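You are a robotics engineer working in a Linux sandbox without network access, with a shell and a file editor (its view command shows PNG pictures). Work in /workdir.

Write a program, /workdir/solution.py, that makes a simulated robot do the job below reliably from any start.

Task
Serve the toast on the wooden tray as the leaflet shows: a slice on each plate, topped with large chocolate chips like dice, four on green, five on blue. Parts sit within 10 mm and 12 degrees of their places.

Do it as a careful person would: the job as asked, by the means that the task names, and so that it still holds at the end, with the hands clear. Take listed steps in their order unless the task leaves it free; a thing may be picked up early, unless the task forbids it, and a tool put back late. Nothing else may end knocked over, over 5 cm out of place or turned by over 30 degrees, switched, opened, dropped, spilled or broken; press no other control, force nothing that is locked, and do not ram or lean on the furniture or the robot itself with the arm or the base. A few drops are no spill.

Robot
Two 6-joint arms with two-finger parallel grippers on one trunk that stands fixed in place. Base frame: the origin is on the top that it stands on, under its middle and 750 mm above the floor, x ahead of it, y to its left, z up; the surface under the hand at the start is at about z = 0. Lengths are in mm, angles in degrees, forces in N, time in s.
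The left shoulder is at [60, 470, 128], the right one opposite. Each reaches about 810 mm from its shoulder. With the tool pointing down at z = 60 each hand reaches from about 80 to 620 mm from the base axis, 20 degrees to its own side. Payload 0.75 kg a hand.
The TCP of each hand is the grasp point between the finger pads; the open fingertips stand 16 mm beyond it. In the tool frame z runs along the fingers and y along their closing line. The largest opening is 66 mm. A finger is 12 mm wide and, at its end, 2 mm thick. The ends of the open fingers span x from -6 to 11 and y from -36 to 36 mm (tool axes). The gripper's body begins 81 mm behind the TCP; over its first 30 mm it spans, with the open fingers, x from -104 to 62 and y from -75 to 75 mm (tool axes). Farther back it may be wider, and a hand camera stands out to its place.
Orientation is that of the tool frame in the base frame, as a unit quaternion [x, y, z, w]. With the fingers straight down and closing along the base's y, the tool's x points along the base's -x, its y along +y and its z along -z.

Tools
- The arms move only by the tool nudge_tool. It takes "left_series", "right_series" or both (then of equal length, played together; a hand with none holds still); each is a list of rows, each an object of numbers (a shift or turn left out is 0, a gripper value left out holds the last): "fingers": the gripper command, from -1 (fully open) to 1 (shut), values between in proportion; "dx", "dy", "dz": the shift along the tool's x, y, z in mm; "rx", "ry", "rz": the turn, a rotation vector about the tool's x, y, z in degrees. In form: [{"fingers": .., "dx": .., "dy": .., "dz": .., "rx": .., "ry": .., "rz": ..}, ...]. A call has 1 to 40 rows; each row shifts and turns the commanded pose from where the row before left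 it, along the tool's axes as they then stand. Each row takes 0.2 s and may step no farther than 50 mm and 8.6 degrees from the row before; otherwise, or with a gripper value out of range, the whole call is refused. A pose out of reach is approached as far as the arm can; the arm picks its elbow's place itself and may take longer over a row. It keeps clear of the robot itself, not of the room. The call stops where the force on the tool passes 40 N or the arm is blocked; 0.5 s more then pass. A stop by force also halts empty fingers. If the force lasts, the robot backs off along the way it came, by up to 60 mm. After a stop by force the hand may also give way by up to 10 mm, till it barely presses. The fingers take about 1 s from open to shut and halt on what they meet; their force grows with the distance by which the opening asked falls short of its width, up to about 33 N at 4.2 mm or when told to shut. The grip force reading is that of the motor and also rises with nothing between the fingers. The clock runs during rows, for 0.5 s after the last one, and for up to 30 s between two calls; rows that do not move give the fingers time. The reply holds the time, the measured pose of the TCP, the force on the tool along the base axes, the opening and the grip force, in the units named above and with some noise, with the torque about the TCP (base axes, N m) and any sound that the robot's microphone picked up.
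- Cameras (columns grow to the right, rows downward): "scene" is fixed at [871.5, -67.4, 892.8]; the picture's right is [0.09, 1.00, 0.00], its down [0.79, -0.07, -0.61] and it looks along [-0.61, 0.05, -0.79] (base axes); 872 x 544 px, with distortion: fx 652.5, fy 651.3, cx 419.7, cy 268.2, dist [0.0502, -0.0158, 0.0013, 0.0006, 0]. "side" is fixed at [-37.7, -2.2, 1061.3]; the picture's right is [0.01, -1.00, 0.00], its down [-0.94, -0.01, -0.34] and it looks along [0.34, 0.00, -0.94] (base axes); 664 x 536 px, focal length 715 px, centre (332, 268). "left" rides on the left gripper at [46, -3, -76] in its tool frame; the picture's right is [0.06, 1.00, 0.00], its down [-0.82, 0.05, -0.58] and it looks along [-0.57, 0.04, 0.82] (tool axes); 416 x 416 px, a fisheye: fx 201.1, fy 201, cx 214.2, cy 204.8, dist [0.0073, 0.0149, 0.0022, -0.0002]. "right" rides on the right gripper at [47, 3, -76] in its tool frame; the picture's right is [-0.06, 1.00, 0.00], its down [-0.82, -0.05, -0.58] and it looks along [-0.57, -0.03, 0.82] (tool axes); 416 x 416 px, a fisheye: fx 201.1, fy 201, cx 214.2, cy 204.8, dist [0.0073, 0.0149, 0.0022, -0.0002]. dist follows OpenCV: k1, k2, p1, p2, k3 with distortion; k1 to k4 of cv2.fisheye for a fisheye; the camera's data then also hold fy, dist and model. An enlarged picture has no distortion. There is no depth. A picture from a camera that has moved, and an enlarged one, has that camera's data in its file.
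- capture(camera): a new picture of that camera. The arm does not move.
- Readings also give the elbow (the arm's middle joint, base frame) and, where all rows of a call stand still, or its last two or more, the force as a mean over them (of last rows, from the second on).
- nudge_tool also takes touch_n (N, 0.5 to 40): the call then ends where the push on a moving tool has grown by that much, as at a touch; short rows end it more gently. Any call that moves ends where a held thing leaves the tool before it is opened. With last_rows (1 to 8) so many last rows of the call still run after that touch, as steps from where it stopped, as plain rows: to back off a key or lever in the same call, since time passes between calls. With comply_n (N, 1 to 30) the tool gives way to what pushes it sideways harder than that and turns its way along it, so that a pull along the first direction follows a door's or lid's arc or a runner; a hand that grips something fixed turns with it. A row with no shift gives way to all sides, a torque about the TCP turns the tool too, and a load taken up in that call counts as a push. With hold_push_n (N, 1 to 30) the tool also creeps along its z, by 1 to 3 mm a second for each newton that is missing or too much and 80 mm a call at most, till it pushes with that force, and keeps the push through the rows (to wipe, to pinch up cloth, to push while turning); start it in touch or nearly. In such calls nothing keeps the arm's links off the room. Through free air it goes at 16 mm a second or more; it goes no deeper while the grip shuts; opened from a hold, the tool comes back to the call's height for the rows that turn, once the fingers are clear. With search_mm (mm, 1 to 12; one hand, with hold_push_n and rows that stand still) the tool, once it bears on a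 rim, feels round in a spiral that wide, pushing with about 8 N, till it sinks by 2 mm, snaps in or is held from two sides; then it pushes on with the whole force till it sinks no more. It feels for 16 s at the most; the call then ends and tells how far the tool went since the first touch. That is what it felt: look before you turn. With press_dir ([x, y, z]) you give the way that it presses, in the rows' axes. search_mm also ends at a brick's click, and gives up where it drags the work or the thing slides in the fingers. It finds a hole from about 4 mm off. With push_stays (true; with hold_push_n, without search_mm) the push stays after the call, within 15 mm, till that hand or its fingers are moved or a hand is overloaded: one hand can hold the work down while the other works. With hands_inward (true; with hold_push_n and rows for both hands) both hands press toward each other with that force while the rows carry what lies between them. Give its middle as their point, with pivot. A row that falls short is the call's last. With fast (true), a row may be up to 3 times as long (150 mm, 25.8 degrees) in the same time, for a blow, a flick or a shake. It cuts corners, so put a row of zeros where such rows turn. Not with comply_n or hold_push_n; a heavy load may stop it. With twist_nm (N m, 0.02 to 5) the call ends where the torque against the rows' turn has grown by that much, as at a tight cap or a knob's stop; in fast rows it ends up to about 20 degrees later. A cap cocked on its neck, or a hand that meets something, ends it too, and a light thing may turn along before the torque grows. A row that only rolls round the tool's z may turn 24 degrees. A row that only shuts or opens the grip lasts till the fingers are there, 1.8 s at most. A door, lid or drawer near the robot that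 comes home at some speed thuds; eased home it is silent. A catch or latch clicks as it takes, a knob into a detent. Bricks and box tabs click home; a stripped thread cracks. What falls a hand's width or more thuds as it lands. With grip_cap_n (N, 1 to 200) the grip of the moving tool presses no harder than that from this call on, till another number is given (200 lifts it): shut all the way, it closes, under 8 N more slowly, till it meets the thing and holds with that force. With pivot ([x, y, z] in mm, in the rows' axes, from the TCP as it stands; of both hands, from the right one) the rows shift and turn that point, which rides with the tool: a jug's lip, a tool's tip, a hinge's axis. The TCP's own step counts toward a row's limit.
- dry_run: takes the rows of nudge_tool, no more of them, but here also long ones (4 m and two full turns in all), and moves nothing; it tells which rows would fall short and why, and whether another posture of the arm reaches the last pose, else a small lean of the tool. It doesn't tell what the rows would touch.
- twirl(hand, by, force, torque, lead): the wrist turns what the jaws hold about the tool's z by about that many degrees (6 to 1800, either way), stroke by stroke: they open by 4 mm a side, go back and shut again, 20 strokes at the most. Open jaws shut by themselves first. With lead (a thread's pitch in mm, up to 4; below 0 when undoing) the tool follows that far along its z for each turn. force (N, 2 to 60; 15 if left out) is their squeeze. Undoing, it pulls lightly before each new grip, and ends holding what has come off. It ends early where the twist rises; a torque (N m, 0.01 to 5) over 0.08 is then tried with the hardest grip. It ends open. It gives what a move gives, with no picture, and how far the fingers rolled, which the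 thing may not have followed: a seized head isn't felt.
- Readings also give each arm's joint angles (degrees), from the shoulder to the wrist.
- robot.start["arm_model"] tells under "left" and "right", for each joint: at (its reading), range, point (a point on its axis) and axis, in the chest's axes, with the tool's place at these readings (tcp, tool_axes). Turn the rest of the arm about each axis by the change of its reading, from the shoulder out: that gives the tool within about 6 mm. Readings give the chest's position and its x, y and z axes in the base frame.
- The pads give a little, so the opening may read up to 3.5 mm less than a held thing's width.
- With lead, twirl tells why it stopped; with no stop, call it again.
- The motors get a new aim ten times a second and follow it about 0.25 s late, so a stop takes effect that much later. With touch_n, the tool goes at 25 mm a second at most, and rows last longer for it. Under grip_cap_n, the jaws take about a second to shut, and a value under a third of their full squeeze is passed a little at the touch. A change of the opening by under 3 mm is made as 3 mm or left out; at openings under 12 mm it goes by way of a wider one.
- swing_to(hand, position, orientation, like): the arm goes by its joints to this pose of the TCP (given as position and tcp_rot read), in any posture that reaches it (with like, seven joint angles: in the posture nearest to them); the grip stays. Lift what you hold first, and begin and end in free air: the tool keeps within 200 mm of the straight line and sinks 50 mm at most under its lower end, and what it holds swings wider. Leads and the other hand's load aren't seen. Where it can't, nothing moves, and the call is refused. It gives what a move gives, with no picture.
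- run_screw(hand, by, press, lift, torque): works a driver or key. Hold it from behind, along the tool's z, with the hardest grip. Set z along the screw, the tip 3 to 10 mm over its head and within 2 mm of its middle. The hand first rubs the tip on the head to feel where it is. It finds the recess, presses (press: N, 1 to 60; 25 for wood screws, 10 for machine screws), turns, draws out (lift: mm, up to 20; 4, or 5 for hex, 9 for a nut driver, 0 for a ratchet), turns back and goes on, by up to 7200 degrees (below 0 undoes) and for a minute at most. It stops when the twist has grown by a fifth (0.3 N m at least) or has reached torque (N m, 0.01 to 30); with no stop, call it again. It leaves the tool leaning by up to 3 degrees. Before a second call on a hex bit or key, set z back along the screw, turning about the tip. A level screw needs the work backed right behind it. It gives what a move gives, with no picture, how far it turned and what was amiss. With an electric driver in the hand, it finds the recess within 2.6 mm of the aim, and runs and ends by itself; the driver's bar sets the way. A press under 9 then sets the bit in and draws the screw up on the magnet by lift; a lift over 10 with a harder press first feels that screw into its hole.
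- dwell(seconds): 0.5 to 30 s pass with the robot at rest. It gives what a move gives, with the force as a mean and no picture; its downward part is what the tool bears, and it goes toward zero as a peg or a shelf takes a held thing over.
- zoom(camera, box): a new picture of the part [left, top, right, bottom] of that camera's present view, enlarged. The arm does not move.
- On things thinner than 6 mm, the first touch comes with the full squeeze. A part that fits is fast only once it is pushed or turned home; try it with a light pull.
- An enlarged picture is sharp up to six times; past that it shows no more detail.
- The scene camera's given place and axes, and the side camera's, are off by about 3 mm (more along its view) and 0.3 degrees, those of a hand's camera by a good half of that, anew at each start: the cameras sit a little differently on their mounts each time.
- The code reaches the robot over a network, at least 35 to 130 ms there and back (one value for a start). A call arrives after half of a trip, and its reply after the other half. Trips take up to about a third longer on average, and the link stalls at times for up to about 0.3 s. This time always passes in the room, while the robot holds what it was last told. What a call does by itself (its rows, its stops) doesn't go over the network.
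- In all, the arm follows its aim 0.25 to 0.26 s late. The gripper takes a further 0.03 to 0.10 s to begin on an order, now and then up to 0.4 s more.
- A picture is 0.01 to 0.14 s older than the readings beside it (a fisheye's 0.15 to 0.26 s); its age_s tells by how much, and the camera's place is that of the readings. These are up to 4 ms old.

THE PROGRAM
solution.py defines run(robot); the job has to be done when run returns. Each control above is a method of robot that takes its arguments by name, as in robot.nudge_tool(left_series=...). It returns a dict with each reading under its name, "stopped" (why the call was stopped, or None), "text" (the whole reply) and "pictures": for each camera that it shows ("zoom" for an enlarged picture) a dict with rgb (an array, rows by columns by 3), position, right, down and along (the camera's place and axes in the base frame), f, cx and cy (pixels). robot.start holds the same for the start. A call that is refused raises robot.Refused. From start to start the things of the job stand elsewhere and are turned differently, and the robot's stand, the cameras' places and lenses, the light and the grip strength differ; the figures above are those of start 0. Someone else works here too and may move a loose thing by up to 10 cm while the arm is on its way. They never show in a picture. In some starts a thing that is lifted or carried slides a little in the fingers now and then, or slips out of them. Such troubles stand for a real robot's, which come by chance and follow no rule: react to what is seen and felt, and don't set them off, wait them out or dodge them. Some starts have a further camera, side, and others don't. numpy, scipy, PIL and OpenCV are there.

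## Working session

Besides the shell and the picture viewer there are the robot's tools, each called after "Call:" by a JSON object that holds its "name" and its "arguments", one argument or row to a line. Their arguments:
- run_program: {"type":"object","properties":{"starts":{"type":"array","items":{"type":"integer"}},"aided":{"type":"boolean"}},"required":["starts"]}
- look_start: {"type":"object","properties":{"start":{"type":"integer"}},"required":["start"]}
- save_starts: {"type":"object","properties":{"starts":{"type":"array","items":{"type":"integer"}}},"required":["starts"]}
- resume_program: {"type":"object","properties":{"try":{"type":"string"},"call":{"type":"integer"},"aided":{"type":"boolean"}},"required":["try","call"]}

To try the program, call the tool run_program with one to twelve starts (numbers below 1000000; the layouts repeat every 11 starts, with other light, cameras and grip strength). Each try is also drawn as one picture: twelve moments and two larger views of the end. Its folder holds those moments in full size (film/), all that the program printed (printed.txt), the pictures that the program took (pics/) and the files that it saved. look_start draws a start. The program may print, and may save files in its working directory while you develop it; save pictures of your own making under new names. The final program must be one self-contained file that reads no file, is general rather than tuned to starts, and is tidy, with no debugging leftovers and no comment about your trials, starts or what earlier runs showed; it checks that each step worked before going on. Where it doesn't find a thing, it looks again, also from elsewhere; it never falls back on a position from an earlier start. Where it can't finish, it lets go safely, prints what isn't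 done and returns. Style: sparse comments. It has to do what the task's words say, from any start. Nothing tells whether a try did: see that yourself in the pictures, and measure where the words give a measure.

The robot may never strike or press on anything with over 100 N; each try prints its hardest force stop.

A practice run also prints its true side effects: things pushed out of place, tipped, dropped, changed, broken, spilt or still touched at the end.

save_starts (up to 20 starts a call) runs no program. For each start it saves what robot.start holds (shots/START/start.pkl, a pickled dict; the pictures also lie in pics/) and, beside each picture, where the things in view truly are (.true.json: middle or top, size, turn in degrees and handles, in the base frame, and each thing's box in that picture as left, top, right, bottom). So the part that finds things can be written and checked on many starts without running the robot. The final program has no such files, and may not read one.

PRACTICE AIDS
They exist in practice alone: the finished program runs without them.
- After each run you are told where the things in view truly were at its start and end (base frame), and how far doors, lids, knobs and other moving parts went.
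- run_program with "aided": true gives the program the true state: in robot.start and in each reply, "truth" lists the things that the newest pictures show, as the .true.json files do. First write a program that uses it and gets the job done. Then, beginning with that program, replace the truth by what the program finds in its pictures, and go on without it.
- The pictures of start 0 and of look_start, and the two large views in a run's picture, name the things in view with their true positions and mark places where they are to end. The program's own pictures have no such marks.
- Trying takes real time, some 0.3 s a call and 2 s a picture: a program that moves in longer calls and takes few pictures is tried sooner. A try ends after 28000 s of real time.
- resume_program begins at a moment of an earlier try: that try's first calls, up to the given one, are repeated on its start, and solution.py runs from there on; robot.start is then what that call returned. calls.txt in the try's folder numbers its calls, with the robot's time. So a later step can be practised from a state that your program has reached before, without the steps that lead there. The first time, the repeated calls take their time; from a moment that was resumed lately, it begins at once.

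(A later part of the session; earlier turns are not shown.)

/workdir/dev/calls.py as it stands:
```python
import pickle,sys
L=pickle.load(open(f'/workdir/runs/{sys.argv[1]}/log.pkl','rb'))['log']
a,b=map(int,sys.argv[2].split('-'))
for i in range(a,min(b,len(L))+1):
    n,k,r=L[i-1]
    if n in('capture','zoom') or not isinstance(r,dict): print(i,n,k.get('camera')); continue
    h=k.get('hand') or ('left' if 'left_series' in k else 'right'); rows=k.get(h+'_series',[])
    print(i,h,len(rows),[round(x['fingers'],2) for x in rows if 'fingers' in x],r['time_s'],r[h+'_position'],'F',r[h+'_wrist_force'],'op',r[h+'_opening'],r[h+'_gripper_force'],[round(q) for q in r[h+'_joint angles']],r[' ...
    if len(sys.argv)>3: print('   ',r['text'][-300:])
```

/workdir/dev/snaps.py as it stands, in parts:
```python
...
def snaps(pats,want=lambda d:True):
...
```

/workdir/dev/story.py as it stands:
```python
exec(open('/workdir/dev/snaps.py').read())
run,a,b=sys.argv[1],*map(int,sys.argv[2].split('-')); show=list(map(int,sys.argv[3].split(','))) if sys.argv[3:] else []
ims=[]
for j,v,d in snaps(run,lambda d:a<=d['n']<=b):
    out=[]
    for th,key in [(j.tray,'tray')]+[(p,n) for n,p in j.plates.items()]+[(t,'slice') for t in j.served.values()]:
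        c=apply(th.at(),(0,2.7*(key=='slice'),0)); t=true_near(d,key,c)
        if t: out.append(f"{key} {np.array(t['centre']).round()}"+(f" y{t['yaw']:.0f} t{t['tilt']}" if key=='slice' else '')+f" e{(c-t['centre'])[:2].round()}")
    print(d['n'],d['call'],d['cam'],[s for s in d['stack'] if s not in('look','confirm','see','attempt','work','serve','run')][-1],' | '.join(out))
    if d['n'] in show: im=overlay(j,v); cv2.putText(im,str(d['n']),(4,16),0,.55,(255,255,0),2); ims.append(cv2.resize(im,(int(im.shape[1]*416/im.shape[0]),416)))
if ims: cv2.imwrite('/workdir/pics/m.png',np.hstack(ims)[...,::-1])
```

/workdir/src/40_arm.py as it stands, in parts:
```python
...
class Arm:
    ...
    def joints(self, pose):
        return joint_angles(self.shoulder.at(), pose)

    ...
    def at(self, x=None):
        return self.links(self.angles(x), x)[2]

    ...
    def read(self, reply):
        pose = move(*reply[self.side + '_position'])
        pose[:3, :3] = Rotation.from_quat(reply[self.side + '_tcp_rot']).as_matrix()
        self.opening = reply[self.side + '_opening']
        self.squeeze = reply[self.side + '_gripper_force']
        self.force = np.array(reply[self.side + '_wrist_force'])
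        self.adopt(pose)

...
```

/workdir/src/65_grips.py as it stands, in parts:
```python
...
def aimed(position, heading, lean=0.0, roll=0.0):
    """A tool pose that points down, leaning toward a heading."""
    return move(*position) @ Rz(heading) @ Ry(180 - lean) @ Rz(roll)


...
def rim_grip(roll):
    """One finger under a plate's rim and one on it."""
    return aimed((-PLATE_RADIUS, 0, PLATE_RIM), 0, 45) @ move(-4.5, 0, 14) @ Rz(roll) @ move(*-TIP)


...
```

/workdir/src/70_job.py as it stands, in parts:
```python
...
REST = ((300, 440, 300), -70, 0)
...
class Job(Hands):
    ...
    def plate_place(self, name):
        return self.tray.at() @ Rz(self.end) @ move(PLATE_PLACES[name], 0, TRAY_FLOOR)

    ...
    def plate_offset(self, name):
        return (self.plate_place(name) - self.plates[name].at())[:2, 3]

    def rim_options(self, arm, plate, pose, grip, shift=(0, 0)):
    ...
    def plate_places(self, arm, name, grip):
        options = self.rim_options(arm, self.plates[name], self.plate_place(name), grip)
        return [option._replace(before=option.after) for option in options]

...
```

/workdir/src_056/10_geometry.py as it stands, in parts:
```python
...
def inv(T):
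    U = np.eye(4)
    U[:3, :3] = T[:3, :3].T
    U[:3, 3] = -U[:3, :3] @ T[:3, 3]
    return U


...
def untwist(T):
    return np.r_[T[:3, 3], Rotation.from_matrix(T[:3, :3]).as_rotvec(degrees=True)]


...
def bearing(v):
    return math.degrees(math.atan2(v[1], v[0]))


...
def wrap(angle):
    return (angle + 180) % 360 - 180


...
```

```bash
cd /workdir && cat /tmp/m1.txt | grep -v '^$' | cut -c1-150; for s in 65 66 67 75 76; do echo == $s; grep -v "TROUBLE green" runs/058_start$s/diag.txt | sed -n '/S[01] /,$p' | cut -c1-170 | head -14; done
```

```text
l:green 0.82 45 | r:blue  0.54 45 | l:slice 0.43 (0, 45, 0) | l:slice 0.73 (180, 37, 0) | r:chip 0.58 12 | r:chip 0.62 0 | r:chip 0.73 24 | r:chip 0.5
== 0 end 180 rows 1722 29.5s
l:green 0.50 45 | r:blue  0.61 45 | l:slice 0.64 (180, 53, 0) | l:slice 0.60 (180, 53, 0) | r:chip 0.61 24 | r:chip 0.52 12 | r:chip 0.72 24 | r:chip 
== 1 end 180 rows 1659 43.1s
l:green 0.51 45 | r:blue  0.42 45 | l:slice 0.78 (0, 45, 0) | l:slice 0.72 (180, 45, 0) | r:chip 0.64 0 | r:chip 0.57 0 | r:chip 0.71 0 | r:chip 0.70 
== 2 end 180 rows 1642 52.4s
l:green 0.57 45 | r:blue  0.38 45 | l:slice 0.65 (0, 53, 0) | l:slice 0.62 (0, 53, 0) | r:chip 0.77 0 | r:chip 0.75 0 | r:chip 0.80 0 | r:chip 0.80 0 
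== 3 end 0 rows 1673 27.4s
l:green 0.57 45 | r:blue  0.31 45 | l:slice 0.64 (0, 53, 0) | l:slice 0.63 (0, 53, 0) | r:chip 0.78 0 | r:chip 0.75 0 | r:chip 0.81 0 | r:chip 0.80 0 
== 4 end 180 rows 1653 24.6s
l:green 0.56 45 | r:blue  0.55 45 | l:slice 0.79 (0, 45, 0) | l:slice 0.76 (180, 37, 0) | r:chip 0.64 0 | r:chip 0.64 0 | r:chip 0.72 0 | r:chip 0.71 
== 5 end 0 rows 1752 28.9s
l:green 0.57 45 | r:blue  0.47 45 | l:slice 0.73 (0, 45, 0) | l:slice 0.67 (0, 37, 0) | r:chip 0.71 0 | r:chip 0.69 0 | r:chip 0.78 0 | r:chip 0.77 0 
== 6 end 0 rows 1746 26.7s
l:green 0.57 45 | r:blue  0.48 45 | l:slice 0.79 (0, 45, 0) | l:slice 0.73 (180, 37, 0) | r:chip 0.65 0 | r:chip 0.61 0 | r:chip 0.72 0 | r:chip 0.70 
== 7 end 180 rows 1607 29.3s
l:green 0.52 45 | r:blue  0.52 45 | l:slice 0.74 (180, 45, 0) | l:slice 0.66 (180, 45, 0) | r:chip 0.74 24 | r:chip 0.61 12 | r:chip 0.47 12 | r:chip 
== 8 end 0 rows 1622 31.6s
l:green 0.51 45 | r:blue  0.61 45 | l:slice 0.76 (180, 45, 0) | l:slice 0.68 (180, 45, 0) | r:chip 0.72 24 | r:chip 0.61 12 | r:chip 0.74 24 | r:chip 
== 9 end 180 rows 1686 27.6s
l:green 0.78 45 | r:blue  0.56 45 | l:slice 0.67 (0, 37, 0) | l:slice 0.64 (180, 45, 0) | r:chip 0.43 0 | r:chip 0.67 0 | r:chip 0.47 12 | r:chip 0.50
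== 10 end 180 rows 1830 22.4s
== 65
l op 11.5/1.8 S0 e10 -> 11.5/1.7 h180 l53 S1 e6 -> 11.5/2.0 h171 l52 S0 e6 [132 p37] refit slice 0.26->0.95
[132 p37] slice [ -4.6   7.8   0.6   0.4   2.2 -40.7] T [-2.5  5.8] z16-31 y140 t178
[145 p39] slice [  6.7  -2.8   0.2   0.8  -1.3 -28.7] T [ 7.8 -3.5] z15-31 y152 t178
[157 p41] slice [ -3.7  -2.    1.    0.2   0.6 -22.3] T [-2.6 -2.8] z15-31 y158 t179
[170 p43] slice [  3.9  -0.9   0.2  -0.1  -0.7 -19.5] T [ 5.  -2.5] z16-30 y161 t179
[182 p45] slice [ -1.4  -1.1   0.9   0.4   0.4 -15.6] T [ 0.  -1.6] z16-30 y164 t179
[193 p47] slice [  2.8  -1.    0.3   0.2  -0.6 -13.2] T [ 4.1 -2.1] z16-30 y167 t179
[206 p49] slice [ -0.5  -1.5   1.5   0.7   0.6 -10.8] T [ 0.9 -2. ] z16-30 y169 t179
[217 p51] slice [-10.1  -2.    0.1   1.1  -0.3   7.4] T [-11.5  -3.6] z16-30 y-172 t179
== 66
l op 11.5/2.0 S0 e12 -> 11.5/2.0 h-160 l55 S0 e4 [121 p33] slice [  7.3  -0.9  -0.7   0.3  -1.3 -16.1] T [ 7.3 -1. ] z16-31 y163 t178
[132 p35] slice [-5.2 -0.7  0.3  0.4 -0.4 -9.8] T [-4.4 -0.5] z16-30 y170 t179
[143 p37] slice [-1.3 -0.3  0.4  0.5 -0.5 -5.7] T [-0.9  0.2] z16-30 y174 t180
l op 11.5/1.8 [176 p43] TROUBLE slice on the blue plate
l op 11.5/2.5 S1 e18 -> 11.5/1.8 h-25 l45 S0 e21 [217 p53] refit slice 0.30->0.97
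[217 p53] slice [ 3.4 -1.8  0.6 -0.5  0.4 35.9] T [ 2.9 -3.2] z15-31 y35 t1
[229 p55] slice [-4.  -3.9  0.5  1.2 -0.  30.4] T [-4.1 -4.6] z15-31 y30 t1
[241 p57] slice [ 6.6  4.8  0.5  0.9 -0.2 18.5] T [6.5 2.9] z16-31 y18 t2
[254 p59] slice [-4.   2.8  0.4  2.2 -0.3 10.3] T [-3.7  1.7] z16-30 y10 t1
== 67
l op 11.6/1.8 S0 e15 -> 11.6/2.2 h-63 l41 S0 e12 [141 p38] refit slice 0.17->0.93
[141 p38] slice [ 6.5  4.   0.6  0.8  1.8 42.2] T [3.9 1.9] z15-31 y43 t1
[153 p40] refit slice 0.31->0.93
[153 p40] slice [ 1.8 11.2 -0.3  2.1  1.8  9.8] T [-0.2 10.5] z16-30 y10 t1
== 75
l op 11.6/1.4 S1 e8 -> 11.6/2.0 h-91 l54 S0 e11 [115 p33] refit slice 0.36->0.99
[115 p33] slice [-5.  -2.3  0.1  0.8  1.5 54.7] T [-7.  -3.7] z16-31 y-125 t179
[127 p35] slice [ 3.6  6.3 -0.2 -0.1  0.5 45.9] T [2.  4.3] z15-31 y-134 t179
[140 p37] slice [-1.6  0.9  0.3  1.   0.7 35.8] T [-3.  -0.7] z16-30 y-143 t179
[152 p39] slice [-5.9 -1.1  0.5  1.5  1.8 32.3] T [-7.  -2.7] z15-31 y-146 t178
[164 p41] slice [ 5.8  4.1  0.4  0.3  0.8 25.3] T [5.  3.3] z15-31 y-155 t179
[176 p43] refit green plate 0.06->1.09
[176 p43] refit slice 0.38->0.98
[176 p43] slice [  5.5  16.7  -0.4   0.6  -0.1 -14.3] T [ 6.  15.3] z16-30 y165 t179
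l op 4.2/22.4 [201 p46] refit slice 0.42->0.97
[215 p47] refit blue plate 0.13->1.00
[215 p47] refit slice 0.09->1.00
[215 p47] scene misses ['green plate']
== 76
S0 e16 -> 11.5/0.7 h-178 l52 S1 e3 -> 11.5/1.1 h-164 l55 S0 e3 [128 p36] slice [-6.8  1.2  1.2  0.1 -0.3 -8.4] T [-6.5  0.9] z16-31 y172 t179
[139 p38] slice [ 0.4  2.2  1.8  1.3  0.  -3.8] T [0.5 2.5] z17-30 y177 t180
l op 11.5/1.4 S0 e4 -> 11.5/1.7 h-4 l43 S0 e5 [178 p48] slice [16.3  1.2  2.   1.6 -1.3 10.2] T [15.7  0.9] z16-31 y10 t2
l op 6.3/24.6 open [ 2.3 -2. ] T [-2.1  1.8] z5-24 y-120 t0 open [0.9 0.1] T [-1.9 -0.4] z5-24 y-119 t0 [213 p53] blue [-0.6  0.5 -0.3] T [-1.9 -0.4] z5-24 y-119 t0
[224 p55] slice [-4.5  3.9  1.8  0.6 -1.1  6.4] T [-3.5  4. ] z16-30 y6 t1
```

```bash
cd /workdir && cat > /tmp/g1.py <<'EOF'
exec(open('/workdir/dev/snaps.py').read())
for run,n in (('058_start65',60),('058_start67',50)):
  for j,v,d in snaps(run,lambda d:d['n']==n):
    for a in j.arms:
        (x,y,z),h,l=REST; a.q=a.joints(aimed((x,y*a.sign,z),h*a.sign,l))
    p=j.plates['green']; print(run,untwist(inv(j.plate_place('green'))@p.at()))
    for arm in j.arms:
        for roll in (90,-90):
            o=j.rim_options(arm,p,p.at(),rim_grip(roll),j.plate_offset('green'))
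            q=j.plate_places(arm,'green',rim_grip(roll))
            print(arm.side,roll,[(round(wrap(bearing((p.at()@x.terms)[:,2])-bearing(j.plate_place('green')[:,0]))),round(x.ease,2)) for x in o if x.ease],'|',[(10*i,round(x.ease,2)) for i,x in enumerate(q) if x.ease])
EOF
python3 /tmp/g1.py; python3 dev/story.py 058_start75 43-47 43,45,46,47 | cut -c1-220; python3 dev/calls.py 058_start75 186-204 | cut -c1-100
```

```text
058_start65 [-12.6  -3.    1.2   0.   -0.1  -0. ]
left 90 [] | [(140, 0.19)]
left -90 [] | []
right 90 [] | []
right -90 [] | [(140, 0.09)]
058_start67 [ 0.1 11.4  0.5 -0.8  0.  -0. ]
left 90 [] | [(70, 0.09), (80, 0.1), (90, 0.1), (130, 0.11)]
left -90 [] | [(80, 0.01), (90, 0.05), (100, 0.07)]
right 90 [] | []
right -90 [] | []
43 176 left inspect tray [240.  11.   9.] e[-2. -1.] | green [257.  87.  15.] e[-17.   5.] | blue [239. -68.  15.] e[-3.  0.] | slice [258.  86.  23.] y75 t179 e[-15.   4.]
44 179 left grip_plate tray [240.  11.   9.] e[-2. -0.] | green [257.  87.  15.] e[-1. -1.] | blue [239. -68.  15.] e[-3.  0.] | slice [258.  86.  23.] y75 t179 e[-1. -1.]
45 183 left grip_plate tray [240.  11.   9.] e[-2. -0.] | green [257.  87.  15.] e[-1. -0.] | blue [239. -68.  15.] e[-3.  0.] | slice [258.  86.  23.] y75 t179 e[-1. -1.]
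46 201 left seat_plate tray [239.   7.   9.] e[-1.  4.] | green [240.  86.  15.] e[-2.  6.] | blue [238. -72.  15.] e[-2.  4.] | slice [241.  89.  23.] y77 t179 e[17. -4.]
47 215 scene tour tray [228.  34.   9.] e[  9. -28.] | green [227. 114.  15.] e[ 11. -28.] | blue [228. -45.  15.] e[  7. -28.] | slice [228. 116.  23.] y78 t179 e[ 12. -29.]
186 left 2 [] 479.9 [258.2, 154.1, 35.3] F [-3.5, 4.6, 10.1] op 16.8 0.1 [44, 5, 0, 143, 110, 28, -4
187 left 2 [] 480.9 [258.9, 153.5, 35.1] F [1.4, 2.1, 11.1] op 16.4 0.1 [44, 5, 0, 144, 111, 28, -50
188 left 2 [] 481.9 [258.5, 154.0, 34.6] F [1.9, -1.1, 14.1] op 15.4 0.1 [44, 5, 0, 144, 110, 28, -4
189 left 2 [1.0] 483.1 [256.6, 155.1, 30.9] F [1.8, 0.0, 8.9] op 4.2 21.6 [44, 5, 0, 144, 110, 28, -
190 left 1 [] 483.9 [256.6, 155.1, 30.9] F [1.2, 0.1, 8.6] op 4.2 21.9 [44, 5, 0, 144, 110, 28, -48]
191 left 1 [] 484.7 [256.5, 155.0, 30.9] F [1.1, 0.2, 8.7] op 4.2 21.9 [44, 5, 0, 144, 110, 28, -48]
192 left 1 [] 485.5 [256.5, 155.0, 30.9] F [1.2, 0.7, 9.3] op 4.2 22.4 [44, 5, 0, 144, 110, 28, -48]
193 left 4 [] 486.9 [240.8, 159.8, 33.3] F [3.0, -0.7, 8.0] op 3.2 21.9 [46, 3, 0, 147, 114, 28, -51
194 left 2 [] 487.9 [240.5, 160.3, 32.1] F [1.9, 1.9, 14.4] op 3.6 21.6 [46, 3, 0, 147, 115, 28, -52
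195 left 2 [] 488.9 [240.4, 160.3, 32.0] F [2.3, 4.8, 14.5] op 3.6 22.0 [46, 3, 0, 147, 115, 28, -52
196 left 2 [] 489.9 [240.3, 160.0, 31.9] F [1.8, 1.5, 14.7] op 3.6 21.9 [46, 3, 0, 147, 115, 28, -52
197 left 2 [] 490.9 [240.0, 160.1, 31.6] F [4.6, -0.7, 12.5] op 3.6 22.1 [46, 3, 0, 147, 115, 28, -5
198 left 2 [] 491.9 [238.2, 160.4, 31.7] F [3.7, -2.1, 9.7] op 3.6 22.0 [46, 3, 0, 147, 114, 28, -51
199 left 2 [] 492.9 [236.9, 161.0, 31.9] F [1.8, -1.6, 9.5] op 3.6 21.9 [46, 3, 0, 147, 112, 28, -49
200 left 2 [0.52] 494.7 [237.3, 158.6, 35.8] F [0.4, -1.8, 7.9] op 14.4 0.0 [46, 2, 0, 147, 113, 28,
201 capture left
202 left 1 [] 496.1 [237.3, 158.6, 35.9] F [0.3, 0.1, 7.3] op 14.4 0.1 [46, 2, 0, 147, 113, 28, -49]
203 left 1 [] 496.9 [237.3, 158.6, 35.9] F [-0.7, -0.8, 8.1] op 14.4 0.1 [46, 2, 0, 147, 113, 28, -4
204 left 1 [] 497.7 [237.3, 158.6, 35.9] F [-0.7, 0.1, 8.0] op 14.4 0.1 [46, 2, 0, 147, 113, 28, -49
```

View /workdir/pics/m.png

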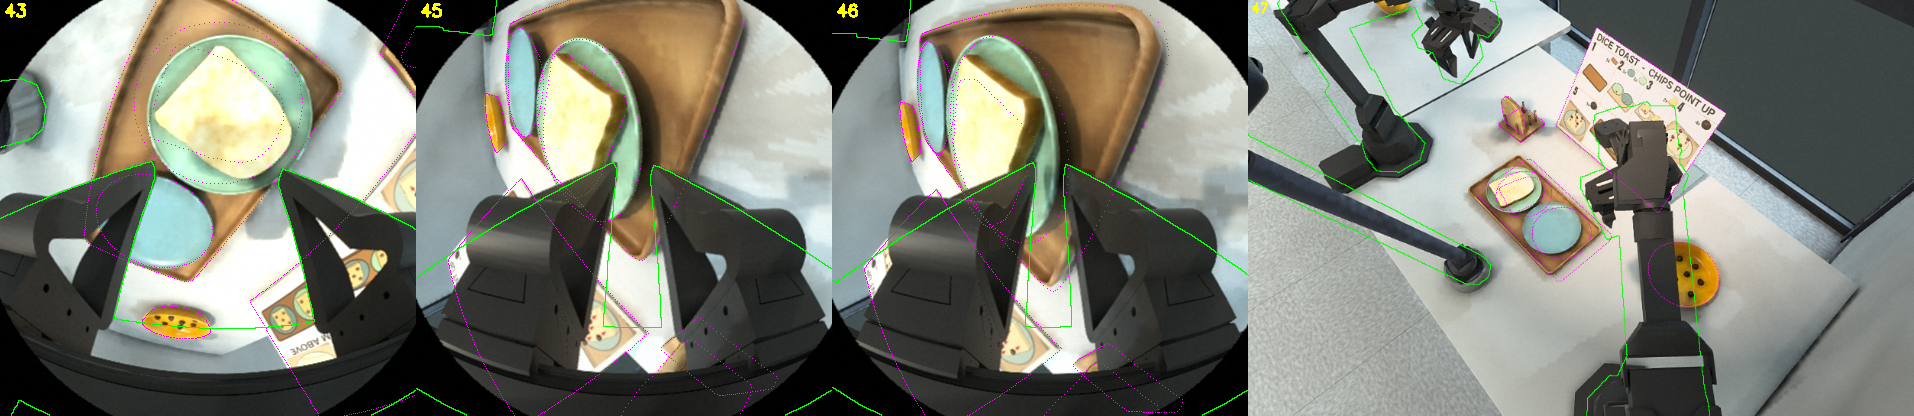

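```bash
cd /workdir && cat build.sh && wc -l src/*.py
```

```text
#!/bin/bash
# ./build.sh final | ./build.sh dev [extra files]
cd /workdir
if [ "$1" = final ]; then cat src/*.py > solution.py
else shift; cat src/*.py "$@" dev/hooks.py > solution.py; fi
python3 -m py_compile solution.py && wc -l solution.py
  180 src/10_geometry.py
  179 src/20_things.py
  298 src/30_vision.py
  253 src/40_arm.py
  233 src/50_scene.py
  111 src/60_room.py
   97 src/65_grips.py
  697 src/70_job.py
 2048 total
```

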